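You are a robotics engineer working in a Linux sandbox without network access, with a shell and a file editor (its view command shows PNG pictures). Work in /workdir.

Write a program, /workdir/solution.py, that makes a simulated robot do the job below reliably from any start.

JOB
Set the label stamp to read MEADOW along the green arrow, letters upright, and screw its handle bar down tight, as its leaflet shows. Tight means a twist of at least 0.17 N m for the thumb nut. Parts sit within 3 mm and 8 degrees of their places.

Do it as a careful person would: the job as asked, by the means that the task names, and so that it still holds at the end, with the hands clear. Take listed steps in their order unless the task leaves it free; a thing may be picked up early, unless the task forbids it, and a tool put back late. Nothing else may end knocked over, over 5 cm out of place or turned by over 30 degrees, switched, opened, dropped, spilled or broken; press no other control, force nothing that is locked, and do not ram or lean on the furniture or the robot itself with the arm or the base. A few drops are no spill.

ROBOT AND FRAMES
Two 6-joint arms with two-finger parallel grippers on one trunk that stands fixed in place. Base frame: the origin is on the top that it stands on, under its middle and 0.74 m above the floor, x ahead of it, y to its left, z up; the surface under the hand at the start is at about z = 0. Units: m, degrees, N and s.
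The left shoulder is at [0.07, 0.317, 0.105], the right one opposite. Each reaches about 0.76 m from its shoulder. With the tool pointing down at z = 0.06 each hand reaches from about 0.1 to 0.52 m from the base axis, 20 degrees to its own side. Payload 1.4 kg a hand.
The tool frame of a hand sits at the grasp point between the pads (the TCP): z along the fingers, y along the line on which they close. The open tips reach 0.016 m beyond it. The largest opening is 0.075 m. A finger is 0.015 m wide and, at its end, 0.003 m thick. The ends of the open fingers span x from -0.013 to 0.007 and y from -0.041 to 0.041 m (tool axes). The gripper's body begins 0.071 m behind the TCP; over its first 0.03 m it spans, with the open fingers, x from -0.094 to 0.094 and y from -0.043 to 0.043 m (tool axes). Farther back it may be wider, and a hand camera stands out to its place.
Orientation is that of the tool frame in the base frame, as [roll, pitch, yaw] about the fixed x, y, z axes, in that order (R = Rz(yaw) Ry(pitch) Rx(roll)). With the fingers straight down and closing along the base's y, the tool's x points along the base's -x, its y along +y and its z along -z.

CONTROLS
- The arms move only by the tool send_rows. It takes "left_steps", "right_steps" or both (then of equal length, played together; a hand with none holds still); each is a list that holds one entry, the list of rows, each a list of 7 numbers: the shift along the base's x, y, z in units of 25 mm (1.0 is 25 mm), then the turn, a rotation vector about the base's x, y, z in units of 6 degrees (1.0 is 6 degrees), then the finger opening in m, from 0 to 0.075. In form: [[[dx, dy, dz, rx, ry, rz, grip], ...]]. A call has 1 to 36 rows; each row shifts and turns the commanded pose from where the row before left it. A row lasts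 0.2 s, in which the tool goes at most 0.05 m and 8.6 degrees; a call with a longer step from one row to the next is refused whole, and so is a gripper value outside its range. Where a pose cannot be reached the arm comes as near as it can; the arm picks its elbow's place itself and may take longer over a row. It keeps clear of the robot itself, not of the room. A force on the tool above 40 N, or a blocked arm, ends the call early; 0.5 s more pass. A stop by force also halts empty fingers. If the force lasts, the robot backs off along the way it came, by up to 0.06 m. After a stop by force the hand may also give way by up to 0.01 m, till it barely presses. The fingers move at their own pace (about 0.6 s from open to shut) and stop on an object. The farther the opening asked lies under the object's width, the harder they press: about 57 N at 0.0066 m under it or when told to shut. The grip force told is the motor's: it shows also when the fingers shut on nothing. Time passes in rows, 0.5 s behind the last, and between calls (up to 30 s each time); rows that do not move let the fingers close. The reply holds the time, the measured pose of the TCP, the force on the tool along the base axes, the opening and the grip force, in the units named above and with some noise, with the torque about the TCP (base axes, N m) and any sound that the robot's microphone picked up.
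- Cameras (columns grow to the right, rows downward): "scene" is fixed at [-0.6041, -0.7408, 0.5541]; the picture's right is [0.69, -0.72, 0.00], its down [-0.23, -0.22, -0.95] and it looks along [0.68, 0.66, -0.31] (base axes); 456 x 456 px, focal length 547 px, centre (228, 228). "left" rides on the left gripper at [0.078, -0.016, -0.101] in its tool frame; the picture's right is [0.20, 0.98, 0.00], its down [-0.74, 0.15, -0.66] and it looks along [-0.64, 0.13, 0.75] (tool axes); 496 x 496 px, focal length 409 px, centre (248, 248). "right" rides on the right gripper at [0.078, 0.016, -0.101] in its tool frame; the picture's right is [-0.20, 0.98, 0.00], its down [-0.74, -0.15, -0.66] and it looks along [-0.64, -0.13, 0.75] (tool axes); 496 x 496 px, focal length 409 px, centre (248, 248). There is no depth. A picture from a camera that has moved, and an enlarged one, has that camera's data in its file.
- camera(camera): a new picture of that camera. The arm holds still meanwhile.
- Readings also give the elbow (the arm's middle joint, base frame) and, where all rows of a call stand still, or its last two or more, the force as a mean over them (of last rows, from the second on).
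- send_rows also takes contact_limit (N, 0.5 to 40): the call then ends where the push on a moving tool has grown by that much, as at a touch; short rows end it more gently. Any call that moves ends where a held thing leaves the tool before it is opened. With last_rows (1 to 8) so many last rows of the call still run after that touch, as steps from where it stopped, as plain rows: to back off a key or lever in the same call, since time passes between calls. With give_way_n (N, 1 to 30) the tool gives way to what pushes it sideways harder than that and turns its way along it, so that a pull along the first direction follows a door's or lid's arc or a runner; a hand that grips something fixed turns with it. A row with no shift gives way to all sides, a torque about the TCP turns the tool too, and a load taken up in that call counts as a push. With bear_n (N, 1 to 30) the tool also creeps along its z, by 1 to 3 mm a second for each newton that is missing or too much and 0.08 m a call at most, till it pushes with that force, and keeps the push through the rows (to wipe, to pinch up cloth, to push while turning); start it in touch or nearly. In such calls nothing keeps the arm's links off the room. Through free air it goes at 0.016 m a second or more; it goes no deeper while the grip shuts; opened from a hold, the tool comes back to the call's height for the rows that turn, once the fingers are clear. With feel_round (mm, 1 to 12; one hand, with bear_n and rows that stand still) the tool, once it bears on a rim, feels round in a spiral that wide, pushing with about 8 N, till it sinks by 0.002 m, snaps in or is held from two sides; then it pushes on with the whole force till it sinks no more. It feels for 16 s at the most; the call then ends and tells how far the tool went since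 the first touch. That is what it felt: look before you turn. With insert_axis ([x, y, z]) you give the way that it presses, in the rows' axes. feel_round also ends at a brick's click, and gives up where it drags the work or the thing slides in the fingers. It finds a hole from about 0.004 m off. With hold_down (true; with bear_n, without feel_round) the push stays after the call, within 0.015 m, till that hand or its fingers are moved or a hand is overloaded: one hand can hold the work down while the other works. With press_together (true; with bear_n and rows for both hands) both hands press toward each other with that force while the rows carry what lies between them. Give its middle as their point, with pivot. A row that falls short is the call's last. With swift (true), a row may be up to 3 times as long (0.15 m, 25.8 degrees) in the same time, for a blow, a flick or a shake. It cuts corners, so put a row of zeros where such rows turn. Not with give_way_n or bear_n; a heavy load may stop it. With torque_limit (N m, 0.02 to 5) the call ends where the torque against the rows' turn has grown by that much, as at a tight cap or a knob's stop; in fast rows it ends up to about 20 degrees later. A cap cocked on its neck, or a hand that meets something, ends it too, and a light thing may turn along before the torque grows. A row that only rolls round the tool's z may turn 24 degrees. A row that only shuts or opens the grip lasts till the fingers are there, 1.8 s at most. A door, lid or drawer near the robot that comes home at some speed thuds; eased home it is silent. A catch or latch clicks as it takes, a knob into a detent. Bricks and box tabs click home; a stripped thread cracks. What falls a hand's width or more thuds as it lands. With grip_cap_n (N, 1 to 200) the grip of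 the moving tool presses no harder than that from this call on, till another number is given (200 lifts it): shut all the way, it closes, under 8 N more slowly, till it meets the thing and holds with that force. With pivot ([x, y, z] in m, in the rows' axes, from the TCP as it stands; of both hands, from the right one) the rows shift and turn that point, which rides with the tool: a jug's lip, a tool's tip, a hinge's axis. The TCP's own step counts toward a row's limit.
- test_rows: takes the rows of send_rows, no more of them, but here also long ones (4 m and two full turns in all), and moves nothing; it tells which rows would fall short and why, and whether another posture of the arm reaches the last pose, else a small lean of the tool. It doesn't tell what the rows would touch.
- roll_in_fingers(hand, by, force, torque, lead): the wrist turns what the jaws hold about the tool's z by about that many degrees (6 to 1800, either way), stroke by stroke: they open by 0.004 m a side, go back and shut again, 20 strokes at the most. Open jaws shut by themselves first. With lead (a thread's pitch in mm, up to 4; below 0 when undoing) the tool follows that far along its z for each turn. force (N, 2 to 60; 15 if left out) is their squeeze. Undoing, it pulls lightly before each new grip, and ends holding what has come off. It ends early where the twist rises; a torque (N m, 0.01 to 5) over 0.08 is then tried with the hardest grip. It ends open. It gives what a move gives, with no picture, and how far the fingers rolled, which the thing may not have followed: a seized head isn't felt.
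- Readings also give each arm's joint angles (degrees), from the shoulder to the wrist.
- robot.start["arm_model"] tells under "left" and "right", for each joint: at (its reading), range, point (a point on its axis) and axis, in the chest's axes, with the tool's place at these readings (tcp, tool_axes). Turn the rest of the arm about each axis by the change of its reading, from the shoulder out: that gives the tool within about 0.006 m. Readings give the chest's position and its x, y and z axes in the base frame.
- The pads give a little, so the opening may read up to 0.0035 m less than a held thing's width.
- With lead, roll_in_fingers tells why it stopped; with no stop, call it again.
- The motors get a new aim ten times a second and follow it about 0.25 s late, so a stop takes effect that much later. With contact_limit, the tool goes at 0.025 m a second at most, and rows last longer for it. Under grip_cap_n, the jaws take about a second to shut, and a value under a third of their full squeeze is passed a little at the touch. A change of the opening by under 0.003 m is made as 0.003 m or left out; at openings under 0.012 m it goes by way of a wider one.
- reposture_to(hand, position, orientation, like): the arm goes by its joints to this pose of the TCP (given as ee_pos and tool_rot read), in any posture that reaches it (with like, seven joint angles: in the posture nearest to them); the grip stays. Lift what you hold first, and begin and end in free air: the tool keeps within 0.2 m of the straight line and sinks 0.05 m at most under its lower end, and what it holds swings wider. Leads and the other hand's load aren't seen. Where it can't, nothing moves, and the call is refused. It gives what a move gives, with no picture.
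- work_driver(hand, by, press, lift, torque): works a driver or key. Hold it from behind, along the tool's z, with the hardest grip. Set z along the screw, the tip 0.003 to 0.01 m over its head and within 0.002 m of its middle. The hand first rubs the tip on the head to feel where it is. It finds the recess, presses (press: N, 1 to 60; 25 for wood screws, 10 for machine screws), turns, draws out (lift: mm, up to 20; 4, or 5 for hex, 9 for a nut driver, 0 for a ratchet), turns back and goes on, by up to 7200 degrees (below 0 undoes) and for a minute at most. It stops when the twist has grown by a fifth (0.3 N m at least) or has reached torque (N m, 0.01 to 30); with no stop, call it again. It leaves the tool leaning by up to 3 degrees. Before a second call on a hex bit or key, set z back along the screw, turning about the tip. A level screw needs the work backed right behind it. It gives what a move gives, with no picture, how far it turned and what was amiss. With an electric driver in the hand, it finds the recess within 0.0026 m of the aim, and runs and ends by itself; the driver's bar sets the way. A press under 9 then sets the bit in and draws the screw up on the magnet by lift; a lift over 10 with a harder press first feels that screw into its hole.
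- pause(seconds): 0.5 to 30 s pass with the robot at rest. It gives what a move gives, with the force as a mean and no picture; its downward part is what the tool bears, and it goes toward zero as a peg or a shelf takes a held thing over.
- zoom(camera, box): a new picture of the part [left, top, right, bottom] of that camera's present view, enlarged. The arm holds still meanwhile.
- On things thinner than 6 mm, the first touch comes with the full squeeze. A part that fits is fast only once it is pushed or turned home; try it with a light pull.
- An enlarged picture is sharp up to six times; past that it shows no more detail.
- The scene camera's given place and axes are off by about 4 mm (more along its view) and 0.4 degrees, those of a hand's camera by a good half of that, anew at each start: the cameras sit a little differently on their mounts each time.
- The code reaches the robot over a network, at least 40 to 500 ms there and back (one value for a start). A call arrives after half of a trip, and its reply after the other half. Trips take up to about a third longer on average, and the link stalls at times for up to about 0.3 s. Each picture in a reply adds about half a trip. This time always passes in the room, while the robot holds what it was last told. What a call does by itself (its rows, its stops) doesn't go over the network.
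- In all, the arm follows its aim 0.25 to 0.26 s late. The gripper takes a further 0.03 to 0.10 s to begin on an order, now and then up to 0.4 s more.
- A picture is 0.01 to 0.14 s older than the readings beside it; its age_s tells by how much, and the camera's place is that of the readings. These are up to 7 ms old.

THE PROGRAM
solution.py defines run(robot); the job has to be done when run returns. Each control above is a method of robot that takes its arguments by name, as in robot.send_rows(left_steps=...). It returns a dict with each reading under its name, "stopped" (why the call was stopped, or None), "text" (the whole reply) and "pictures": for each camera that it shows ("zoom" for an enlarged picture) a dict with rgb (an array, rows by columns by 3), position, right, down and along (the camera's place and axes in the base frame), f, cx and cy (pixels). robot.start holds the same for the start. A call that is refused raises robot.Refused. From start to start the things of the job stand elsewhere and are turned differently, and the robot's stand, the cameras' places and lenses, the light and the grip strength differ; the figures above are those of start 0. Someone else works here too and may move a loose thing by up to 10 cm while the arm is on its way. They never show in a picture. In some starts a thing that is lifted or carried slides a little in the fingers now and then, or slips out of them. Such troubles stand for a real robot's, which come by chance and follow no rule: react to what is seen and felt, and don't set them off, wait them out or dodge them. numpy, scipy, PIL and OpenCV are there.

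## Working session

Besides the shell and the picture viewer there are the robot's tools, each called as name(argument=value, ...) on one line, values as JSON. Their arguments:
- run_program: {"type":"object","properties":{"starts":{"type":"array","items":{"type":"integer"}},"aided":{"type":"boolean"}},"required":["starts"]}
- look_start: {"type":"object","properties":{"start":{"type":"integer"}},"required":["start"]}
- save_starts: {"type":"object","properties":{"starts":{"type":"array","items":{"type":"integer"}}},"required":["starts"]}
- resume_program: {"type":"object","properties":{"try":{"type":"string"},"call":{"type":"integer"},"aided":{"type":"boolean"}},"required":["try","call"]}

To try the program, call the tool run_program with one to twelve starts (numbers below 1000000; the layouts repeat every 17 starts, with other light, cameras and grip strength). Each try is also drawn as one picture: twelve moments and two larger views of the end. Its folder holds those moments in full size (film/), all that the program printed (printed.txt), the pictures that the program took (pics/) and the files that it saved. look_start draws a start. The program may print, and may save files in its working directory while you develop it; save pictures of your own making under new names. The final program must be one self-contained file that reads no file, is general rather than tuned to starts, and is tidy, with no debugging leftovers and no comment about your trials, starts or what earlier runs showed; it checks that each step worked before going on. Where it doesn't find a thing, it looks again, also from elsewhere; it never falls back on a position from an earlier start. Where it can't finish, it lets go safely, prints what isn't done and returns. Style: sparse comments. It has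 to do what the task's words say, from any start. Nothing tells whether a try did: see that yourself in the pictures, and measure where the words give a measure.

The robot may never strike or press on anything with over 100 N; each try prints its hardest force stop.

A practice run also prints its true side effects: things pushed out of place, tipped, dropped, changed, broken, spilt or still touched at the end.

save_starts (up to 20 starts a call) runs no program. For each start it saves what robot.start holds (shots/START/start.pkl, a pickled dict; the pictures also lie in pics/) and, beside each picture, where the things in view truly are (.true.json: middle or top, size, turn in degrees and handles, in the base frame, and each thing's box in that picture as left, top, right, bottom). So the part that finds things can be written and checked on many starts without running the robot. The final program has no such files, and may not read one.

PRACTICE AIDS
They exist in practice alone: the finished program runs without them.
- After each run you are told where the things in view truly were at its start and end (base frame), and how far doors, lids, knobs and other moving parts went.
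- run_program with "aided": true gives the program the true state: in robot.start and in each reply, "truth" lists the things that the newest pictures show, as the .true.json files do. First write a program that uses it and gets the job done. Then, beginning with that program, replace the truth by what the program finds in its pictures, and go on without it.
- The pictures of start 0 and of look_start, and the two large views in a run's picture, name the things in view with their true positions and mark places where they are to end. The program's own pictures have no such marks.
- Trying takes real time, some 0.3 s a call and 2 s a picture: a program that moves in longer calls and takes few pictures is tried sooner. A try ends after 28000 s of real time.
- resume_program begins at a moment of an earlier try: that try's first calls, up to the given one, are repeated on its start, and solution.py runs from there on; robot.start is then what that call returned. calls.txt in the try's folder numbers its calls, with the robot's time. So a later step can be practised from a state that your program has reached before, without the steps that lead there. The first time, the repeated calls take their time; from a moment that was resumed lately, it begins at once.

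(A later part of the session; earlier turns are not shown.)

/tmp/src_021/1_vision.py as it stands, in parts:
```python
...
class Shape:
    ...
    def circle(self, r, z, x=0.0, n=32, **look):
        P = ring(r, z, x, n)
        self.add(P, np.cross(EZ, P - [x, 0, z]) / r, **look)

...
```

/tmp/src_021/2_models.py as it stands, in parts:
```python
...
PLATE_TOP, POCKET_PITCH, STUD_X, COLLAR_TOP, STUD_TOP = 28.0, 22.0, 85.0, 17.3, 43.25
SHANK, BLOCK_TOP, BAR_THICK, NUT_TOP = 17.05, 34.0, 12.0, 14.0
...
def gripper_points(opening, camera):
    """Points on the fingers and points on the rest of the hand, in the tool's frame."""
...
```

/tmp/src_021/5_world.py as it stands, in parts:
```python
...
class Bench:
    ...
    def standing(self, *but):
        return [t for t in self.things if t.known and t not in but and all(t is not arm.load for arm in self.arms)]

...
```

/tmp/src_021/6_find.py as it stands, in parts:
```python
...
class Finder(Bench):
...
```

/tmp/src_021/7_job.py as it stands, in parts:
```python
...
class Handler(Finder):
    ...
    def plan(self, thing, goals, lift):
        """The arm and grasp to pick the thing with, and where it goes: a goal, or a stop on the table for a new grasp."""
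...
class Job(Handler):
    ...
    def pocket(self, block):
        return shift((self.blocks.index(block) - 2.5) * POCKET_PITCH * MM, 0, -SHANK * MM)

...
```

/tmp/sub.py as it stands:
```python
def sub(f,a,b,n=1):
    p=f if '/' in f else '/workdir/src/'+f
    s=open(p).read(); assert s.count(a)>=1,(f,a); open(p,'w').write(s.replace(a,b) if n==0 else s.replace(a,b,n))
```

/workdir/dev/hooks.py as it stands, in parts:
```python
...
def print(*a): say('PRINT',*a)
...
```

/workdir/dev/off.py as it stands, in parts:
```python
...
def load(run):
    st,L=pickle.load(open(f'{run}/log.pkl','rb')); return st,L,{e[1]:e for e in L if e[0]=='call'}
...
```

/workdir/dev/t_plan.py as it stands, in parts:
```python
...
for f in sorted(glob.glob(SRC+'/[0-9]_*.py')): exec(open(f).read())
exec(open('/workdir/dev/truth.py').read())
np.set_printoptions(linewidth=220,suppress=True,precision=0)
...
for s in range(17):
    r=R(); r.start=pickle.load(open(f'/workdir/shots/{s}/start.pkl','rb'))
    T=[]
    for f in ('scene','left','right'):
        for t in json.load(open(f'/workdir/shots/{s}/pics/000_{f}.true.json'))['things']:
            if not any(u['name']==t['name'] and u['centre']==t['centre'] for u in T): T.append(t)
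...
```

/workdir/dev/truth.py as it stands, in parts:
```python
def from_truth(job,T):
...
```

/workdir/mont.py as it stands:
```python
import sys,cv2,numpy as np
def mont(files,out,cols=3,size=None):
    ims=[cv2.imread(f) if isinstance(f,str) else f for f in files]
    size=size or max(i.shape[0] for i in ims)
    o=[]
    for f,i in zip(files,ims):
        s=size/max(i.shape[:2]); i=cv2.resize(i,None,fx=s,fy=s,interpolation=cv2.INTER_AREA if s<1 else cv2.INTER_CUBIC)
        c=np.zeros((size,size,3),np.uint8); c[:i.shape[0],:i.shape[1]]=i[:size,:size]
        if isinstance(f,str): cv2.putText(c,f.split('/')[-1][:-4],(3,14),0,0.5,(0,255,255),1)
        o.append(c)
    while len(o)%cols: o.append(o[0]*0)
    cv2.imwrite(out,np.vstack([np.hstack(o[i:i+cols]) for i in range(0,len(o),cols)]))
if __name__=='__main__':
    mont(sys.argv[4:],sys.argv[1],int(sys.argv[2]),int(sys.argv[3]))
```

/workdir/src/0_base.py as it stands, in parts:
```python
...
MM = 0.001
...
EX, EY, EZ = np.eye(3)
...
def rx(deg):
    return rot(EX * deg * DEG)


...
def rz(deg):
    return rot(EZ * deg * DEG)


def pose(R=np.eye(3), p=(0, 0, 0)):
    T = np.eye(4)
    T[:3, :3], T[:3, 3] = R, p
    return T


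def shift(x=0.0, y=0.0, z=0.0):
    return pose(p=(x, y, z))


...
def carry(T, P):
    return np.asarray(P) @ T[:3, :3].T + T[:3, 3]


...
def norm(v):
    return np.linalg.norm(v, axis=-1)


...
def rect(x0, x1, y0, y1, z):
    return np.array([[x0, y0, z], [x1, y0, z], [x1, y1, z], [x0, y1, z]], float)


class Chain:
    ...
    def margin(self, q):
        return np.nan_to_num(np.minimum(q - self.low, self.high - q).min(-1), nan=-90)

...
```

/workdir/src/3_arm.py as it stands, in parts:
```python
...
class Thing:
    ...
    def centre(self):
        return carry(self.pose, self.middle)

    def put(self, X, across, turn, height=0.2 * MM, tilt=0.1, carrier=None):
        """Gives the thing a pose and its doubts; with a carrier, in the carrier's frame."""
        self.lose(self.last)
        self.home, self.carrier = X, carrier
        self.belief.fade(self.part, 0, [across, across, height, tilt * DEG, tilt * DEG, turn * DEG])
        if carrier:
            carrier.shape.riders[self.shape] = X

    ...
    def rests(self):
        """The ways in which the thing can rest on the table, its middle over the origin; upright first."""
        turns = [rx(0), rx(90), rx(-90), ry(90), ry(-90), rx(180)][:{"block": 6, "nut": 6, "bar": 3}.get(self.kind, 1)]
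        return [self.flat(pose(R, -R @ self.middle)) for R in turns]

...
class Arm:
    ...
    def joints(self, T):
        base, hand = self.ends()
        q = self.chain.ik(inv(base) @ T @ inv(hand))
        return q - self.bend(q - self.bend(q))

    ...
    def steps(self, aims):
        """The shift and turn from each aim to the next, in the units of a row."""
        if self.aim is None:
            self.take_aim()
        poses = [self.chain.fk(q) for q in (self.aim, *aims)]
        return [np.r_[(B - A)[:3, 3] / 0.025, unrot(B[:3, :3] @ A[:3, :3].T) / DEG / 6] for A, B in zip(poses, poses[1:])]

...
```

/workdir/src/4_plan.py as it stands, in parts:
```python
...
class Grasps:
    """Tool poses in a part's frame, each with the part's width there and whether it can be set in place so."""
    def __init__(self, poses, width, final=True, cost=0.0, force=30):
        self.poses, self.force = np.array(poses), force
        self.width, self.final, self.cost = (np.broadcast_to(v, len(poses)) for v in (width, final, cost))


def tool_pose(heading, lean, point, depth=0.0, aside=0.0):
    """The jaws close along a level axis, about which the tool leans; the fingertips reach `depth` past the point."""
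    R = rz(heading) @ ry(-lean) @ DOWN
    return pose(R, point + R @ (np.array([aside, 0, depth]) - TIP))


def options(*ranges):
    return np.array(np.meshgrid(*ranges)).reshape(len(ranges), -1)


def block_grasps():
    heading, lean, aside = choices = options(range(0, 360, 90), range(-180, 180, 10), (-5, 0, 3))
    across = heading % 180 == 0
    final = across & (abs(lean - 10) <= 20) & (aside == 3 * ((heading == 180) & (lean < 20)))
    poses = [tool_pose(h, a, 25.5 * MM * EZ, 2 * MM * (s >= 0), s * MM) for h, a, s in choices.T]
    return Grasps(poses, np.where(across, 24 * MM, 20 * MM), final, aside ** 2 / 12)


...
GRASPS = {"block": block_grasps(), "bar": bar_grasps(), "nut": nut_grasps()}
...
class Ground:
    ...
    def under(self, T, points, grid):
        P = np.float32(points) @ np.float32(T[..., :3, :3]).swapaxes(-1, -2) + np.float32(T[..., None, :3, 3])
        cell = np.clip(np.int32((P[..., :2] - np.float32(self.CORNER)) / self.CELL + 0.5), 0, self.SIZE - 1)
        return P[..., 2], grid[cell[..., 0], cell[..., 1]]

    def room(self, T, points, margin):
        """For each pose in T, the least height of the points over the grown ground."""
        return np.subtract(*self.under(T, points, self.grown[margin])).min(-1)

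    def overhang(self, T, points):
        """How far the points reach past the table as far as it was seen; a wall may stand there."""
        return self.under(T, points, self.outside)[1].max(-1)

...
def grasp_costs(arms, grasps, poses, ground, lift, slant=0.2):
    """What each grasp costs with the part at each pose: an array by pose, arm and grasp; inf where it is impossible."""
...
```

View /workdir/start0/pics/000_scene.png

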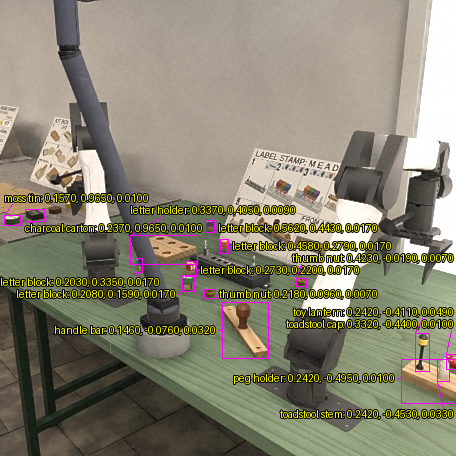

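```bash
cd /workdir && ls runs/024_start75 | grep -v "^d0" | head; ls runs/024_start75/film | head -20; grep "INJECT\|SETBACK\|ADOPT\|PLAN\|CRASH\|STOPPED\|leaflet" runs/024_start75/trace.txt | cut -c1-170 | head -40; cat dev/layouts.py | head -30; cat dev/off.py; ls shots
```

```text
calls.txt
film
film.png
log.pkl
pics
printed.txt
solution.py
trace.txt
00_0s.png
01_28s.png
02_49s.png
03_68s.png
04_88s.png
05_106s.png
06_130s.png
07_158s.png
08_192s.png
09_236s.png
10_282s.png
11_324s.png
[0 0s] INJECT plan {'letter A': 0.4963154095992535, 'letter W': 0.9914137336534959, 'handle bar': 0.36535129842755776, 'thumb nut 1': 0.8426902265238378}
[5 0s] ADOPT thumb nut 1 True [ 0.37 -0.35  0.01] [-0. -0.  1.] 0
[5 0s] ADOPT thumb nut 2 True [ 0.44 -0.18  0.01] [ 0. -0.  1.] 0
[13 28s] ADOPT letter A True [ 0.28 -0.08  0.02] [-0. -0.  1.] -127
[16 28s] ADOPT letter W True [ 0.16 -0.07  0.02] [0. 0. 1.] 24
[16 28s] ADOPT stamp frame True [ 0.35 -0.09  0.04] [-0. -0.  1.] -89
[16 28s] ADOPT letter holder True [0.33 0.16 0.01] [ 0. -0.  1.] 91
[22 45s] ADOPT handle bar True [ 0.2  -0.2   0.03] [ 0. -0.  1.] 161
[36 81s] ADOPT letter M True [0.53 0.22 0.02] [-0.  0.  1.] -43
[37 81s] ADOPT letter D True [0.36 0.28 0.02] [0. 0. 1.] 11
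[42 92s] ADOPT letter E True [ 0.44 -0.01  0.02] [0. 0. 1.] 64
[47 100s] ADOPT letter O True [0.2  0.07 0.02] [-0. -0.  1.] 160
[79 173s] PLAN letter M left at [0.52 0.22 0.02] up [ 0. -0.  1.] head 49 lean 10 ('stop', array([0.23, 0.11]), array([0., 0., 1.])) 5.9s
[83 181s] SETBACK the letter M is not where it was
[95 200s] ADOPT letter M True [0.58 0.25 0.01] [-1.  0. -0.] -6
[95 200s] SETBACK no grasp brings the letter M to its place
[98 208s] ADOPT letter M True [0.58 0.25 0.01] [-1.  0. -0.] 34
[98 208s] SETBACK no grasp brings the letter M to its place
[101 216s] ADOPT letter M True [0.58 0.25 0.01] [-1.  0. -0.] 26
[101 216s] SETBACK no grasp brings the letter M to its place
[104 223s] ADOPT letter M True [0.58 0.25 0.01] [-1.  0. -0.] 13
[104 223s] SETBACK no grasp brings the letter M to its place
[122 258s] ADOPT letter M True [0.58 0.25 0.01] [-1.  0. -0.] 50
[122 258s] SETBACK no grasp brings the letter M to its place
[125 266s] ADOPT letter M True [0.58 0.25 0.01] [-1.  0. -0.] 48
[125 266s] SETBACK no grasp brings the letter M to its place
[128 274s] ADOPT letter M True [0.58 0.25 0.01] [-1.  0. -0.] 44
[128 274s] SETBACK no grasp brings the letter M to its place
[131 282s] ADOPT letter M True [0.58 0.25 0.01] [-1.  0. -0.] 46
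[131 282s] SETBACK no grasp brings the letter M to its place
[134 291s] ADOPT letter M True [0.58 0.25 0.01] [-1.  0. -0.] 45
[134 291s] SETBACK no grasp brings the letter M to its place
[137 299s] ADOPT letter M True [0.58 0.25 0.01] [-1.  0. -0.] 47
[137 299s] SETBACK no grasp brings the letter M to its place
[140 308s] ADOPT letter M True [0.58 0.25 0.01] [-1.  0. -0.] 40
[140 308s] SETBACK no grasp brings the letter M to its place
import json,pickle,glob
import numpy as np
out={}
for s in range(17):
    T=[]
    for f in ('scene','left','right'):
        for t in json.load(open(f'shots/{s}/pics/000_{f}.true.json'))['things']:
            if not any(u['name']==t['name'] and u['centre']==t['centre'] for u in T): T.append(t)
    out[s]=T; n=[t['name'] for t in T]
    print(s,[n.count(k) for k in('letter block','thumb nut','handle bar','stamp frame','letter holder','stamp leaflet')])
import pickle,time,glob,sys
for f in sorted(glob.glob('/workdir/src/[0-9]_*.py')): exec(open(f).read())
exec('def draw'+open('/workdir/dev/hooks.py').read().split('def draw')[1].split('_fit=')[0])
sys.path.insert(0,'/workdir')
from mont import mont
np.set_printoptions(linewidth=220,suppress=True,precision=2)
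def g6(d): return np.r_[d[:3]/MM,d[3:]/DEG]
def load(run):
    st,L=pickle.load(open(f'{run}/log.pkl','rb')); return st,L,{e[1]:e for e in L if e[0]=='call'}
def pic(call):
    p=list(call[4]['pictures'].values())[0]; return {**p,'rgb':cv2.imdecode(p['rgb'],1)}
def readq(K,r,h): return K.ik(pose(Rotation.from_euler('xyz',r[h+'_tool_rot'],degrees=True).as_matrix(),r[h+'_ee_pos']))
def plot(panels,out='p.png',cols=3,size=420):
    """panels: (title,[(x,y,style)],xlim,ylim)"""
    ims=[]; COL={'b':(200,60,0),'r':(0,0,220),'g':(0,150,0),'k':(0,0,0),'m':(200,0,200),'c':(200,180,0)}
    for p in panels:
        t,S=p[:2]; ax=np.concatenate([np.ravel(s[0]) for s in S]); ay=np.concatenate([np.ravel(s[1]) for s in S])
        xl=p[2] if len(p)>2 and p[2] else (ax.min(),ax.max()+1e-9); yl=p[3] if len(p)>3 else (ay.min(),ay.max()+1e-9)
        im=np.full((size,size,3),255,np.uint8)
        f=lambda x,y:(int(30+(x-xl[0])/(xl[1]-xl[0])*(size-40)),int(size-20-(y-yl[0])/(yl[1]-yl[0])*(size-40)))
        for k,l in enumerate((xl,yl)):
            st=10**np.floor(np.log10((l[1]-l[0])/2.5)); st*=[1,2,5][int((l[1]-l[0])/st>9)+int((l[1]-l[0])/st>18)]
            for v in np.arange(np.ceil(l[0]/st)*st,l[1],st):
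                a,b=(f(v,yl[0]),f(v,yl[1])) if k==0 else (f(xl[0],v),f(xl[1],v))
                cv2.line(im,a,b,(215,)*3); cv2.putText(im,f'{round(v,6):g}',(a[0]-8,size-5) if k==0 else (0,a[1]+4),0,.35,(0,0,0))
        for x,y,s in S:
            P=[f(a,b) for a,b in zip(x,y)]
            if '-' in s: cv2.polylines(im,[np.int32(P)],False,COL[s[0]],1,cv2.LINE_AA)
            if '.' in s:
                for q in P: cv2.circle(im,q,2,COL[s[0]],-1)
        cv2.putText(im,str(t),(35,14),0,.5,(0,0,0)); ims.append(im)
    while len(ims)%cols: ims.append(ims[0]*0+255)
    cv2.imwrite(out,np.vstack([np.hstack(ims[i:i+cols]) for i in range(0,len(ims),cols)]))
0
1
10
11
12
13
14
15
16
2
3
4
5
6
7
8
9
```

```bash
cd /workdir && for r in runs/01[4-9]_* runs/02*; do if [ -f $r/trace.txt ]; then grep -q "is not where it was\|has moved" $r/trace.txt && { echo "== $r"; grep "SETBACK\|ADOPT\|PLAN" $r/trace.txt | grep -m1 -B1 -A3 "is not where it was\|has moved" | cut -c1-150; }; fi; done
```

```text
== runs/015_start29
[141 310s] PLAN letter E right at [ 0.27 -0.01  0.02] up [ 0. -0.  1.] head 41 lean 0 goal 0.0s
[144 323s] SETBACK the letter E is not where it was
[149 328s] ADOPT letter E True [ 0.21 -0.07  0.01] [-1.  0. -0.] -22
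[149 328s] PLAN letter E left at [ 0.21 -0.07  0.01] up [-1.  0. -0.] head -151 lean -40 ('stop', array([ 0.19, -0.15]), array([0., 0., 1.])) 2.1s
[172 390s] SETBACK the letter E is not where it was
== runs/015_start5
[44 126s] ADOPT letter M True [0.39 0.11 0.02] [0. 0. 1.] 180
[46 129s] SETBACK the letter M is not where it was
[49 131s] ADOPT letter M True [0.39 0.1  0.02] [ 0.02 -0.2   0.98] 180
[49 131s] PLAN letter M right at [0.39 0.1  0.02] up [ 0.  -0.2  1. ] head -2 lean 9 goal 0.1s
[51 136s] SETBACK the letter M is not where it was
== runs/017_start21
[111 193s] PLAN letter E left at [ 0.47 -0.    0.02] up [-0.  0.  1.] head -85 lean 20 goal 0.3s
[114 197s] SETBACK the letter E is not where it was
[117 199s] ADOPT letter E True [ 0.43 -0.08  0.02] [-0.  0.  1.] -81
[120 207s] PLAN letter E right at [ 0.43 -0.08  0.02] up [-0.  0.  1.] head 99 lean 0 goal 3.3s
[176 273s] PLAN letter A right at [ 0.24 -0.06  0.02] up [ 0. -0.  1.] head 49 lean 0 goal 0.4s
== runs/020_start49
[131 257s] PLAN letter E left at [0.52 0.24 0.02] up [0. 0. 1.] head 61 lean 10 goal 1.1s
[135 271s] SETBACK the letter E is not where it was
[138 274s] ADOPT letter E True [0.59 0.2  0.01] [ 0.  1. -0.] 50
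[140 274s] PLAN letter E left at [0.59 0.2  0.01] up [ 0.  1. -0.] head -40 lean 40 ('stop', array([0.33, 0.29]), array([0., 1., 0.])) 8.0s
[165 338s] PLAN letter E left at [0.33 0.31 0.01] up [0. 1. 0.] head 90 lean -40 ('stop', array([0.43, 0.18]), array([0., 0., 1.])) 6.9s
== runs/021_start57
[593 1034s] PLAN thumb nut 2 right at [ 0.22 -0.26  0.01] up [ 0. -0.  1.] head -28 lean 0 goal 0.5s
[597 1038s] SETBACK the thumb nut 2 is not where it was
[600 1040s] ADOPT thumb nut 2 True [ 0.23 -0.17  0.01] [ 0. -0.  1.] 0
[602 1040s] PLAN thumb nut 2 right at [ 0.23 -0.17  0.01] up [ 0. -0.  1.] head 75 lean 0 goal 0.5s
== runs/021_start59
[358 523s] PLAN letter O left at [0.17 0.08 0.02] up [ 0. -0.  1.] head -129 lean 10 goal 0.4s
[362 529s] SETBACK the letter O is not where it was
[365 531s] ADOPT letter O True [0.17 0.04 0.01] [-1.  0. -0.] -47
[367 531s] PLAN letter O left at [0.17 0.04 0.01] up [-1.  0. -0.] head 41 lean -10 ('stop', array([0.38, 0.25]), array([-1.,  0.,  0.])) 4.3s
[391 575s] PLAN letter O left at [0.38 0.27 0.01] up [-1. -0. -0.] head 90 lean -40 ('stop', array([0.38, 0.27]), array([0., 0., 1.])) 4.3s
== runs/021_start62
[192 250s] PLAN letter D left at [0.44 0.43 0.02] up [-0. -0.  1.] head -6 lean 0 goal 0.3s
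[196 256s] SETBACK the letter D is not where it was
[203 262s] ADOPT letter D True [0.49 0.47 0.01] [-0. -1. -0.] 39
[205 262s] PLAN letter D left at [0.49 0.47 0.01] up [-0. -1. -0.] head 129 lean -40 ('stop', array([0.27, 0.  ]), array([0., 0., 1.])) 5.0s
[227 298s] PLAN letter D left at [ 0.27 -0.    0.02] up [-0. -0.  1.] head -149 lean 0 goal 0.3s
== runs/021_start64
[216 322s] ADOPT letter A True [0.53 0.14 0.02] [-0.  0.  1.] 23
[218 326s] SETBACK the letter A is not where it was
[225 333s] ADOPT letter A True [0.47 0.12 0.02] [ 0.  0. -1.] -149
[227 333s] PLAN letter A left at [0.47 0.12 0.02] up [ 0.  0. -1.] head 31 lean 0 ('stop', array([0.33, 0.29]), array([ 0.,  0., -1.])) 4.1s
[251 368s] PLAN letter A left at [0.33 0.29 0.02] up [-0. -0. -1.] head 120 lean -40 ('stop', array([0.21, 0.24]), array([0., 1., 0.])) 4.0s
== runs/024_start72
[545 756s] ADOPT thumb nut 1 True [ 0.15 -0.17  0.01] [-0. -0.  1.] 3
[545 756s] SETBACK the thumb nut 1 has moved
[549 758s] PLAN thumb nut 1 right at [ 0.15 -0.17  0.01] up [-0. -0.  1.] head 33 lean 0 goal 1.3s
[555 766s] SETBACK the thumb nut 1 is not where it was
[558 768s] ADOPT thumb nut 1 True [ 0.15 -0.17  0.01] [-0. -0.  1.] -7
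== runs/024_start75
[79 173s] PLAN letter M left at [0.52 0.22 0.02] up [ 0. -0.  1.] head 49 lean 10 ('stop', array([0.23, 0.11]), array([0., 0., 1.])) 5.9s
[83 181s] SETBACK the letter M is not where it was
[95 200s] ADOPT letter M True [0.58 0.25 0.01] [-1.  0. -0.] -6
[95 200s] SETBACK no grasp brings the letter M to its place
[98 208s] ADOPT letter M True [0.58 0.25 0.01] [-1.  0. -0.] 34
== runs/024_start77
[832 1347s] ADOPT thumb nut 1 True [ 0.27 -0.14  0.01] [ 0. -0.  1.] 11
[832 1347s] SETBACK the thumb nut 1 has moved
[835 1349s] PLAN thumb nut 1 right at [ 0.27 -0.14  0.01] up [ 0. -0.  1.] head 116 lean 0 goal 0.8s
[841 1356s] ADOPT thumb nut 1 True [ 0.27 -0.14  0.01] [-0.  0.  1.] -8
[841 1356s] SETBACK the thumb nut 1 has moved
== runs/024_start80
[104 188s] PLAN letter M right at [ 0.24 -0.06  0.02] up [0. 0. 1.] head -60 lean 0 goal 4.0s
[108 196s] SETBACK the letter M is not where it was
[111 198s] ADOPT letter M True [ 0.17 -0.04  0.02] [0. 0. 1.] 119
[113 198s] PLAN letter M right at [ 0.17 -0.04  0.02] up [0. 0. 1.] head 119 lean -10 goal 0.7s
[152 261s] PLAN letter E right at [ 0.27 -0.01  0.02] up [ 0. -0.  1.] head 41 lean 0 goal 0.8s
== runs/024_start82
[132 227s] PLAN letter E right at [ 0.34 -0.2   0.02] up [-0. -0.  1.] head -40 lean 0 goal 0.5s
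[136 233s] SETBACK the letter E is not where it was
[144 241s] ADOPT letter E True [ 0.27 -0.18  0.01] [ 0. -1. -0.] 93
[146 241s] PLAN letter E right at [ 0.27 -0.18  0.01] up [ 0. -1. -0.] head 3 lean 50 ('stop', array([ 0.25, -0.24]), array([0., 0., 1.])) 7.0s
[168 286s] SETBACK injected slip
```

```bash
cd /workdir && python3 dev/layouts.py; python3 - <<'E'
import json
for t in json.load(open('shots/7/pics/000_scene.true.json'))['things']: print(t)
E
```

```text
0 [6, 2, 1, 0, 1, 0]
1 [6, 2, 1, 1, 1, 1]
2 [6, 2, 1, 1, 1, 1]
3 [6, 1, 1, 1, 1, 1]
4 [6, 2, 1, 1, 1, 1]
5 [6, 2, 1, 1, 1, 1]
6 [6, 2, 1, 1, 1, 1]
7 [6, 2, 1, 1, 1, 1]
8 [5, 2, 1, 1, 1, 1]
9 [6, 2, 1, 1, 1, 1]
10 [6, 1, 1, 1, 1, 1]
11 [6, 2, 1, 1, 1, 1]
12 [6, 2, 1, 1, 1, 1]
13 [5, 2, 1, 1, 1, 1]
14 [6, 2, 1, 1, 1, 1]
15 [6, 2, 1, 1, 1, 1]
16 [6, 2, 1, 1, 1, 1]
{'name': 'letter block', 'centre': [0.535, 0.213, 0.017], 'size': [0.02, 0.024, 0.034], 'yaw': -43.0, 'tilt': 0, 'foot_top_z': [0.0, 0.034], 'box': [51, 281, 65, 298]}
{'name': 'letter block', 'centre': [0.445, -0.011, 0.017], 'size': [0.02, 0.024, 0.034], 'yaw': 63.0, 'tilt': 0, 'foot_top_z': [0.0, 0.034], 'box': [159, 267, 169, 284]}
{'name': 'letter block', 'centre': [0.276, -0.081, 0.017], 'size': [0.02, 0.024, 0.034], 'yaw': -127.0, 'tilt': 0, 'foot_top_z': [0.0, 0.034], 'box': [227, 284, 237, 301]}
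{'name': 'letter block', 'centre': [0.366, 0.279, 0.017], 'size': [0.02, 0.024, 0.034], 'yaw': 11.0, 'tilt': 0, 'foot_top_z': [0.0, 0.034], 'box': [55, 320, 72, 340]}
{'name': 'letter block', 'centre': [0.203, 0.071, 0.017], 'size': [0.02, 0.024, 0.034], 'yaw': 158.0, 'tilt': 0, 'foot_top_z': [0.0, 0.034], 'box': [190, 319, 204, 339]}
{'name': 'letter block', 'centre': [0.163, -0.069, 0.017], 'size': [0.02, 0.024, 0.034], 'yaw': 23.0, 'tilt': 0, 'foot_top_z': [0.0, 0.034], 'box': [255, 304, 269, 323]}
{'name': 'handle bar', 'centre': [0.196, -0.2, 0.032], 'size': [0.2, 0.03, 0.064], 'yaw': -19.0, 'tilt': 0, 'foot_top_z': [0.0, 0.064], 'box': [271, 270, 321, 319]}
{'name': 'thumb nut', 'centre': [0.432, -0.184, 0.007], 'size': [0.024, 0.024, 0.014], 'yaw': -36.0, 'tilt': 0, 'foot_top_z': [0.0, 0.014], 'box': [218, 257, 228, 265]}
{'name': 'thumb nut', 'centre': [0.366, -0.358, 0.007], 'size': [0.024, 0.024, 0.014], 'yaw': -108.0, 'tilt': 0, 'foot_top_z': [0.0, 0.014], 'box': [285, 248, 295, 256]}
{'name': 'letter holder', 'centre': [0.337, 0.155, 0.009], 'size': [0.156, 0.116, 0.018], 'yaw': -90.0, 'tilt': 0, 'foot_top_z': [0.0, 0.018], 'box': [79, 295, 173, 345]}
{'name': 'stamp frame', 'centre': [0.352, -0.09, 0.044], 'size': [0.2, 0.044, 0.055], 'yaw': -90.0, 'tilt': 0, 'foot_top_z': [0.016, 0.071], 'box': [173, 249, 252, 293]}
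{'name': 'stamp leaflet', 'centre': [0.608, -0.058, 0.133], 'size': [0.42, 0.193, 0.265], 'yaw': -80.0, 'tilt': 0, 'foot_top_z': [0.0, 0.265], 'box': [63, 139, 224, 286]}
{'name': 'toy lantern', 'centre': [0.242, -0.661, 0.049], 'size': [0.016, 0.016, 0.08], 'yaw': -90.0, 'tilt': 0, 'foot_top_z': [0.009, 0.089], 'box': [397, 210, 405, 235]}
{'name': 'toadstool cap', 'centre': [0.332, -0.69, 0.01], 'size': [0.032, 0.032, 0.019], 'yaw': -90.0, 'tilt': 0, 'foot_top_z': [0.0, 0.019], 'box': [374, 222, 385, 231]}
{'name': 'toadstool stem', 'centre': [0.242, -0.703, 0.033], 'size': [0.017, 0.017, 0.047], 'yaw': -90.0, 'tilt': 0, 'foot_top_z': [0.009, 0.056], 'box': [405, 218, 412, 231]}
```

```bash
cd /workdir && cat > dev/sim.py <<'E'
import sys,glob,pickle,json,time,os
SRC=os.environ.get('SRC','/workdir/src')
for f in sorted(glob.glob(SRC+'/[0-9]_*.py')): exec(open(f).read())
exec(open('/workdir/dev/truth.py').read())
np.set_printoptions(linewidth=220,suppress=True,precision=3)
class R: pass
Arm.cramped=lambda s,T:0.0
Bench.use=lambda s,a:None
Finder.bare=lambda s,P:np.ones(len(P),bool)
def layout(s):
    r=R(); r.start=pickle.load(open(f'/workdir/shots/{s}/start.pkl','rb'))
    T=[]
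    for f in ('scene','left','right'):
        for t in json.load(open(f'/workdir/shots/{s}/pics/000_{f}.true.json'))['things']:
            if not any(u['name']==t['name'] and u['centre']==t['centre'] for u in T): T.append(t)
    job=Job(r); from_truth(job,T); return job
def top(job,extra=(),s=700):
    im=np.full((int(.9*s),int(1.5*s),3),255,np.uint8)
    f=lambda P:np.int32(np.c_[(.75-P[:,1])*s,(.8-P[:,0])*s])
    cv2.polylines(im,[cv2.convexHull(f(job.rim))],True,(0,160,0))
    for t in job.standing():
        for so in t.shape.solids: cv2.polylines(im,[cv2.convexHull(f(carry(t.pose,so.points)))],True,(0,0,0))
        cv2.putText(im,t.name[-1] if t.hue else '',tuple(f(t.centre[None])[0]+[8,-8]),0,.5,(200,0,0))
    for a in job.arms: cv2.circle(im,tuple(f(a.chain.base[None])[0]),int(.038*s),(0,0,0))
    cv2.circle(im,tuple(f(np.zeros((1,3)))[0]),int(.047*s),(0,0,0))
    for p,c in extra: cv2.circle(im,tuple(f(np.array(p)[None])[0]),3,c,-1)
    return im
E
cat > /tmp/a.py <<'E'
exec(open('/workdir/dev/sim.py').read())
job=layout(7); b=job.blocks[0]
g=GRASPS['block']
for yaw in range(0,360,30):
    X=pose(rz(yaw),[.585,.245,0])@b.rests()[3]; b.put(X,MM,1)
    ground=job.ground(b)
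    c=grasp_costs(job.arms,g,X[None],ground,.012,.6)[0,0]
    T=X@g.poses; arm=job.arms[0]; m=arm.chain.margin(arm.joints(T)); ok=(m>2.5)&(np.abs(T[:,2,1])<.6)&(T[:,2,2]<-.5)
    fingers,body=gripper_points(.042,arm.mount[:3,3])
    print(yaw,X[2,:3].round(),np.isfinite(c).sum(),c.min().round(1),ok.sum(),ground.overhang(T[ok],body).round(3),(ground.room(T[ok],body,6)/MM).round())
cv2.imwrite('p.png',top(job)); print(job.arms[0].chain.low,job.arms[0].chain.high)
E
python3 /tmp/a.py; python3 mont.py m1.png 2 496 runs/024_start75/film/11_324s.png $(ls runs/024_start75/pics/*zoom*.png | tail -1) $(ls runs/024_start75/pics/*left.png | tail -2)
```

```text
0 [-1.  0.  0.] 11 1.6 12 [0. 0. 0. 0. 0. 0. 0. 0. 0. 0. 0. 0.] [82. 78. 77. 60. 56. 54. 37. 32. 30. 13.  8.  5.]
30 [-1.  0.  0.] 10 2.1 12 [0. 0. 0. 0. 0. 0. 0. 0. 0. 0. 0. 0.] [82. 78. 77. 60. 56. 54. 37. 32. 30. 13.  8.  5.]
60 [-1.  0.  0.] 0 inf 24 [0. 0. 0. 0. 0. 0. 0. 0. 0. 0. 0. 0. 0. 0. 0. 0. 0. 0. 0. 0. 0. 0. 0. 0.] [-207. -220. -218. -190. -204. -203. -190. -189. -188. -175. -167. -182. -166. -167. -166. -117. -121. -123. -136. -127. -127. -161. -167. -169.]
90 [-1.  0.  0.] 0 inf 0 [] []
120 [-1.  0.  0.] 15 2.7 19 [0.    0.    0.    0.013 0.014 0.016 0.031 0.032 0.034 0.048 0.048 0.049 0.083 0.072 0.07  0.068 0.061 0.057 0.056] [ 82.  78.  77.  60.  56.  54.  37.  32.  30.  13.   8.   5. -16.   6.   8.  10.  28.  29.  30.]
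150 [-1.  0.  0.] 11 1.4 12 [0. 0. 0. 0. 0. 0. 0. 0. 0. 0. 0. 0.] [82. 78. 77. 60. 56. 54. 37. 32. 30. 13.  8.  5.]
180 [-1.  0.  0.] 11 1.4 12 [0. 0. 0. 0. 0. 0. 0. 0. 0. 0. 0. 0.] [82. 78. 77. 60. 56. 54. 37. 32. 30. 13.  8.  5.]
210 [-1.  0.  0.] 11 3.0 12 [0. 0. 0. 0. 0. 0. 0. 0. 0. 0. 0. 0.] [82. 78. 77. 60. 56. 54. 37. 32. 30. 13.  8.  5.]
240 [-1.  0.  0.] 0 inf 24 [0. 0. 0. 0. 0. 0. 0. 0. 0. 0. 0. 0. 0. 0. 0. 0. 0. 0. 0. 0. 0. 0. 0. 0.] [-101. -140. -141. -147. -136. -138. -145. -188. -190. -191. -188. -202. -177. -191. -189. -180. -179. -172. -159. -176. -174. -162. -163. -150.]
270 [-1.  0.  0.] 0 inf 0 [] []
300 [-1.  0.  0.] 8 7.0 10 [0.    0.002 0.005 0.007 0.022 0.023 0.025 0.038 0.038 0.04 ] [77. 60. 56. 54. 37. 32. 30. 13.  8.  5.]
330 [-1.  0.  0.] 11 2.9 12 [0. 0. 0. 0. 0. 0. 0. 0. 0. 0. 0. 0.] [82. 78. 77. 60. 56. 54. 37. 32. 30. 13.  8.  5.]
[-173.  -88.  -62. -178.  -88. -118.] [148. 118.  85.  -2.  88. 118.]
```

View /workdir/m1.png

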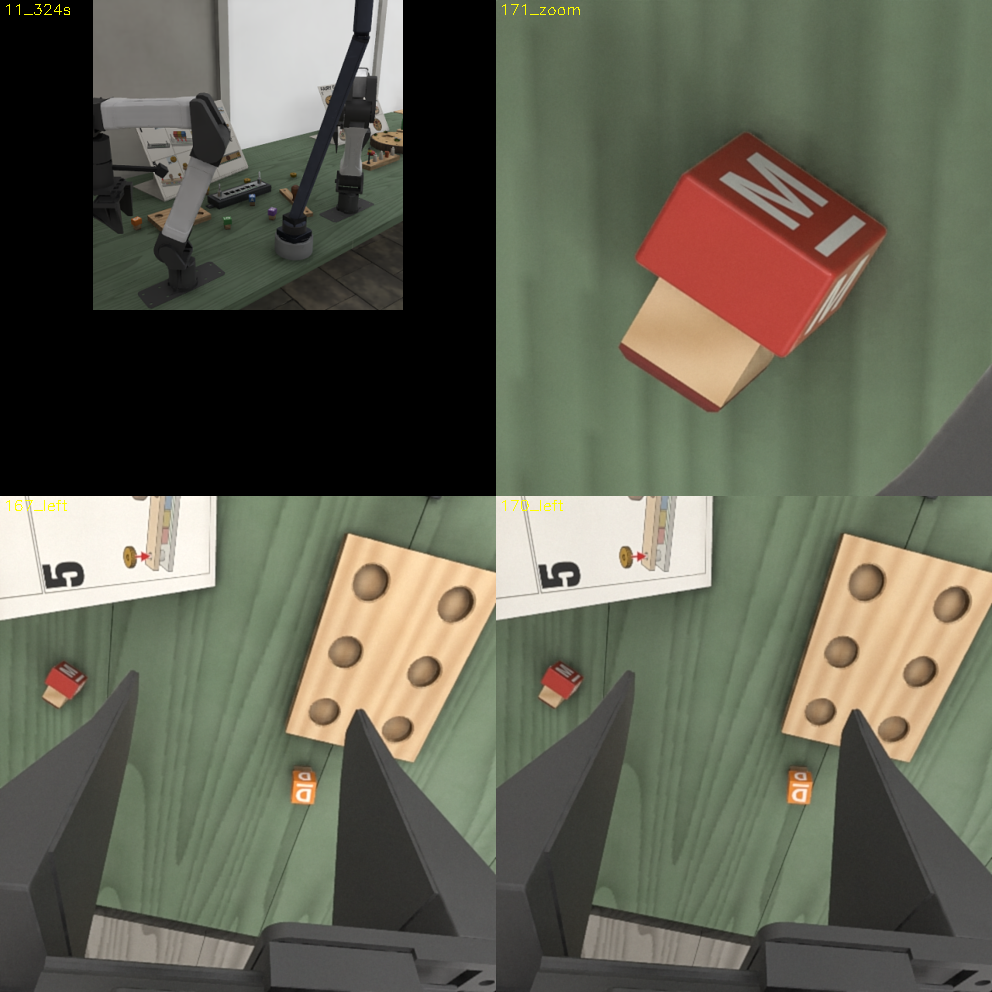

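View /workdir/p.png

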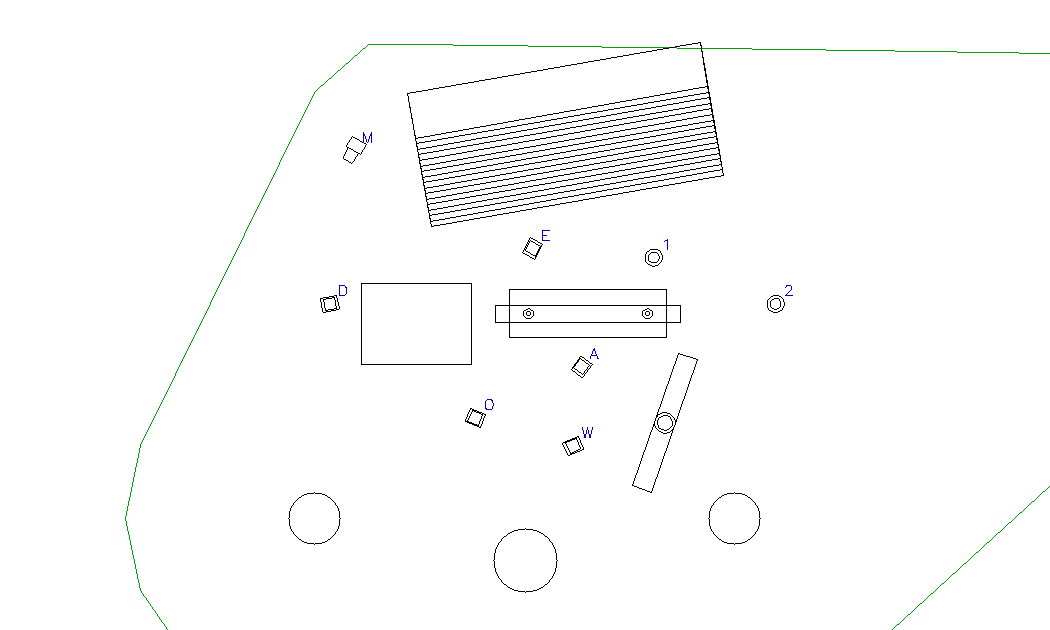

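```bash
cd /workdir && for r in runs/01[4-9]_* runs/02*; do if [ -f $r/trace.txt ]; then grep "SETBACK" $r/trace.txt | grep -v injected | grep -q "slipped\|leaves\|left the\|slid" && { echo "== $r"; grep "SETBACK\|ADOPT\|PLAN\|STOPPED" $r/trace.txt | grep -v "injected" | grep -m2 -B1 -A3 "SETBACK.*\(slipped\|leaves\|left the\|slid\)" | cut -c1-160; }; fi; done
```

```text
== runs/017_start21
[729 1320s] STOPPED send_rows stopped in row 20 (right hand): the held thing left the tool; the commanded pose is now the measured one
[729 1320s] SETBACK the right arm stopped in row 20 (right hand): the held thing left the tool; the commanded pose is now the measured one
[745 1344s] STOPPED send_rows stopped in row 4 (right hand): the torque grew by the amount asked; the commanded pose is now the measured one
== runs/020_start37
[410 679s] STOPPED send_rows stopped in row 6 (right hand): the held thing left the tool; the commanded pose is now the measured one
[410 679s] SETBACK the right arm stopped in row 6 (right hand): the held thing left the tool; the commanded pose is now the measured one
[411 681s] SETBACK the thumb nut 1 slipped out
[416 686s] ADOPT thumb nut 1 True [ 0.43 -0.11  0.01] [0. 0. 1.] 3
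[418 686s] PLAN thumb nut 1 right at [ 0.43 -0.11  0.01] up [0. 0. 1.] head -72 lean 0 goal 1.4s
[578 1120s] STOPPED send_rows stopped in row 6 (right hand): the torque grew by the amount asked; the commanded pose is now the measured one
== runs/020_start43
[481 869s] PLAN letter W right at [ 0.42 -0.08  0.02] up [ 0. -0.  1.] head -18 lean 20 goal 1.0s
[521 928s] SETBACK the letter W has slid in the fingers
[535 956s] PLAN letter W right at [ 0.42 -0.18  0.01] up [1. 0. 0.] head -90 lean -40 ('stop', array([ 0.42, -0.17]), array([0., 0., 1.])) 4.9s
[557 991s] PLAN letter W right at [ 0.42 -0.17  0.02] up [0. 0. 1.] head -92 lean 0 goal 0.9s
[602 1047s] PLAN handle bar right at [ 0.37 -0.48  0.03] up [0. 0. 1.] head 53 lean 10 goal 0.7s
== runs/021_start53
[369 559s] STOPPED send_rows stopped in row 7 (right hand): the held thing left the tool; the commanded pose is now the measured one
[369 559s] SETBACK the right arm stopped in row 7 (right hand): the held thing left the tool; the commanded pose is now the measured one
[370 561s] SETBACK the thumb nut 1 slipped out
[375 566s] ADOPT thumb nut 1 True [ 0.47 -0.3   0.01] [-0. -0.  1.] -2
[377 566s] PLAN thumb nut 1 right at [ 0.47 -0.3   0.01] up [-0. -0.  1.] head -92 lean 0 goal 0.9s
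[510 917s] STOPPED send_rows stopped in row 29 (right hand): the torque grew by the amount asked; the commanded pose is now the measured one
== runs/021_start59
[170 264s] STOPPED send_rows stopped in row 6 (left hand): the held thing left the tool; the commanded pose is now the measured one
[170 264s] SETBACK the left arm stopped in row 6 (left hand): the held thing left the tool; the commanded pose is now the measured one
[171 265s] SETBACK the letter E slipped out
[176 270s] ADOPT letter E True [0.18 0.12 0.01] [-1.  0.  0.] -156
[178 270s] PLAN letter E left at [0.18 0.12 0.01] up [-1.  0.  0.] head 7 lean -10 ('stop', array([0.37, 0.24]), array([-1.,  0.,  0.])) 4.5s
[199 308s] PLAN letter E left at [0.38 0.25 0.01] up [-1. -0.  0.] head 60 lean -40 ('stop', array([0.23, 0.07]), array([0., 0., 1.])) 4.5s
== runs/024_start68
[107 190s] PLAN letter M left at [0.27 0.21 0.02] up [-0.  0.  1.] head -11 lean 0 goal 4.0s
[124 218s] SETBACK the letter M slipped out
[129 222s] ADOPT letter M True [0.34 0.21 0.04] [-0. -0.  1.] -84
[131 222s] PLAN letter M left at [0.34 0.21 0.04] up [-0. -0.  1.] head -84 lean 0 goal 0.5s
[159 251s] PLAN letter E left at [0.33 0.5  0.02] up [0. 0. 1.] head 122 lean 0 goal 0.4s
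--
[229 346s] PLAN letter D left at [0.45 0.27 0.02] up [ 0. -0.  1.] head 118 lean 0 goal 0.4s
[247 377s] SETBACK the letter D slipped out
[252 381s] ADOPT letter D True [0.25 0.1  0.01] [ 1.  0. -0.] 32
[254 381s] PLAN letter D left at [0.25 0.1  0.01] up [ 1.  0. -0.] head -12 lean 10 ('stop', array([0.26, 0.17]), array([1., 0., 0.])) 7.5s
[279 429s] PLAN letter D right at [0.26 0.15 0.01] up [1. 0. 0.] head 90 lean 50 ('stop', array([0.22, 0.  ]), array([0., 0., 1.])) 10.4s
== runs/024_start72
[197 292s] PLAN letter A right at [ 0.24 -0.06  0.02] up [-0. -0.  1.] head 49 lean 0 goal 4.4s
[215 319s] SETBACK the letter A slipped out
[232 336s] ADOPT letter A True [ 0.12 -0.09  0.01] [-0. -1. -0.] -80
[237 348s] PLAN letter A left at [ 0.12 -0.09  0.01] up [-0. -1. -0.] head 10 lean -40 ('stop', array([ 0.24, -0.04]), array([0., 0., 1.])) 9.4s
[265 395s] PLAN letter A right at [ 0.24 -0.04  0.02] up [-0. -0.  1.] head 0 lean 0 goal 3.9s
--
[358 523s] PLAN letter O right at [ 0.44 -0.12  0.02] up [-0. -0.  1.] head 78 lean 0 goal 0.4s
[377 555s] SETBACK the letter O slipped out
[387 564s] ADOPT letter O True [ 0.35 -0.13  0.03] [ 0.   -0.01  1.  ] -90
[394 568s] PLAN letter W right at [0.27 0.   0.02] up [ 0. -0.  1.] head 155 lean 0 goal 0.3s
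[439 622s] PLAN handle bar right at [ 0.41 -0.31  0.03] up [0. 0. 1.] head -21 lean 10 goal 0.3s
== runs/024_start77
[282 535s] PLAN letter E left at [0.17 0.01 0.02] up [-0. -0.  1.] head 18 lean 10 goal 0.3s
[299 564s] SETBACK the letter E slipped out
[309 574s] ADOPT letter E True [ 0.17 -0.04  0.02] [-0.  0. -1.] -159
[314 586s] PLAN letter E right at [ 0.17 -0.04  0.02] up [-0.  0. -1.] head 111 lean 50 ('stop', array([ 0.28, -0.22]), array([ 0., -1.,  0.])) 7.6s
[321 602s] ADOPT letter E True [ 0.16 -0.03  0.02] [-0.  0. -1.] -163
--
[367 680s] STOPPED send_rows stopped in row 28 (right hand): the held thing left the tool; the commanded pose is now the measured one
[367 680s] SETBACK the right arm stopped in row 28 (right hand): the held thing left the tool; the commanded pose is now the measured one
[368 682s] SETBACK the letter E slipped out
[377 690s] ADOPT letter E True [ 0.25 -0.15  0.01] [-0. -1. -0.] 64
[379 690s] PLAN letter E right at [ 0.25 -0.15  0.01] up [-0. -1. -0.] head 154 lean -40 ('stop', array([0.23, 0.14]), array([0., 0., 1.])) 6.2s
== runs/024_start80
[194 320s] PLAN letter A right at [ 0.23 -0.12  0.02] up [0. 0. 1.] head 18 lean 0 goal 0.5s
[211 352s] SETBACK the letter A slipped out
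[391 591s] SETBACK cannot find the letter A
[570 841s] SETBACK cannot find the letter A
[750 1104s] SETBACK cannot find the letter A
== runs/024_start82
[146 241s] PLAN letter E right at [ 0.27 -0.18  0.01] up [ 0. -1. -0.] head 3 lean 50 ('stop', array([ 0.25, -0.24]), array([0., 0., 1.])) 7.0s
[169 288s] SETBACK the letter E slipped out
[187 306s] ADOPT letter E True [ 0.25 -0.09  0.01] [0. 1. 0.] -77
[187 306s] SETBACK no grasp brings the letter E to its place
[190 314s] ADOPT letter E True [ 0.25 -0.09  0.01] [0. 1. 0.] -77
```

```bash
cd /workdir && cp -r src /tmp/src_024 && cat > dev/t_mc.py <<'E'
exec(open('/workdir/dev/sim.py').read())
kind,seed,N=sys.argv[1],int(sys.argv[2]),int(sys.argv[3])
rng=np.random.default_rng(seed); fails=[]; t0=time.time(); steps=[]
JOBS={}
for n in range(N):
    s=int(rng.integers(1,17)); job=layout(s); job.rim=rect(-.12,.72,-.8,.8,0)
    L={'block':job.blocks,'nut':job.nuts,'bar':[job.bar]}[kind]; L=[t for t in L if t.known]; t=L[rng.integers(len(L))]
    for b in job.blocks:
        if b is t: break
        if b.known: b.put(job.pocket(b),MM,1,carrier=job.frame)
    if kind=='nut': job.bar.put(shift(z=COLLAR_TOP*MM),MM,1,carrier=job.frame)
    ground=job.ground(t); c=t.centre*[1,1,0]; rests=t.rests()
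    p={'block':[.25,.15,.15,.17,.18,.1],'nut':[.4,.05,.05,.05,.05,.4],'bar':[.4,.3,.3]}[kind]
    while True:
        ri=rng.choice(len(p),p=p); a=rng.uniform(0,360)
        X=pose(rz(rng.uniform(0,360)),c+rz(a)@EX*rng.uniform(.04,.1))@rests[ri]
        dense=np.vstack([t.middle+(t.bulk-t.middle)*u for u in (1,.5,0)])
        if ground.under(X,dense,ground.grown[2])[1].max()==0: break
    t.put(X,MM,1)
    if kind=='block': goals,lift=job.pocket(t)[None],SHANK*MM+.008
    elif kind=='bar': goals,lift=np.array([pose(rz(a), COLLAR_TOP * MM * EZ) for a in (0, 180)]),.034
    else: goals,lift=np.array([pose(rz(a), np.array([side * STUD_X, 0, STUD_TOP - 8]) * MM) for side in (-1,1) for a in range(0,360,15)]),.016
    im=top(job); k=0
    try:
        for k in range(1,8):
            arm,g,i,stop=job.plan(t,job.frame.pose@goals,lift)
            if stop is None: break
            t.put(stop,MM,1)
        steps.append(k)
    except Setback:
        print('FAIL',n,'layout',s,t.name,X[:2,3],X[2,:3].round(),'step',k,'r',min(norm(X[:2,3]-a.chain.base[:2]) for a in job.arms).round(2),flush=True)
        u,v=int((.75-X[1,3])*700),int((.8-X[0,3])*700); im=cv2.copyMakeBorder(im,120,120,120,120,0,value=(255,)*3)
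        cv2.imwrite(f'/tmp/mc_{kind}_{seed}_{n}.png',im[v:v+240,u:u+240]); fails.append(n)
print(kind,len(fails),'of',N,'fail; steps',np.bincount(steps),f'{(time.time()-t0)/N:.1f}s each')
E
python3 - <<'E'
exec(open('/tmp/sub.py').read())
sub('4_plan.py','''    return Grasps(poses, np.where(across, 24 * MM, 20 * MM), final, aside ** 2 / 12)
''','''    ends = [pose(rx(90)) @ tool_pose(h, a, 17 * MM * EY, 3 * MM) for h, a in options((0, 180), range(-180, 180, 10)).T]
    return Grasps(poses, np.where(across, 24 * MM, 20 * MM), final, aside ** 2 / 12).add(ends, BLOCK_TOP * MM, False, 1.5)
''')
sub('4_plan.py','''        self.poses, self.force = np.array(poses), force
        self.width, self.final, self.cost = (np.broadcast_to(v, len(poses)) for v in (width, final, cost))
''','''        self.poses, self.force = np.zeros((0, 4, 4)), force
        self.width, self.final, self.cost = [], np.zeros(0, bool), []
        self.add(poses, width, final, cost)

    def add(self, poses, width, final, cost):
        self.poses = np.vstack([self.poses, poses])
        self.width, self.final, self.cost = (np.r_[old, np.broadcast_to(new, len(poses))] for old, new in
                                             ((self.width, width), (self.final, final), (self.cost, cost)))
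        return self
''')
E
rm -f /tmp/mc_*; export OMP_NUM_THREADS=1 OPENBLAS_NUM_THREADS=1; (timeout 560 python3 dev/t_mc.py block 1 70 > /tmp/o1.txt &  timeout 560 python3 dev/t_mc.py block 2 70 > /tmp/o2.txt; wait); cat /tmp/o1.txt /tmp/o2.txt
```

```text
FAIL 55 layout 12 letter E [ 0.3   -0.011] [-1.  0.  0.] step 1 r 0.38
FAIL 57 layout 8 letter A [0.111 0.301] [0. 1. 0.] step 1 r 0.05
block 2 of 70 fail; steps [ 0 14 21 32  1] 5.1s each
FAIL 2 layout 16 letter A [ 0.308 -0.014] [-1.  0.  0.] step 1 r 0.38
block 1 of 70 fail; steps [ 0 11 25 32  1] 5.2s each
```

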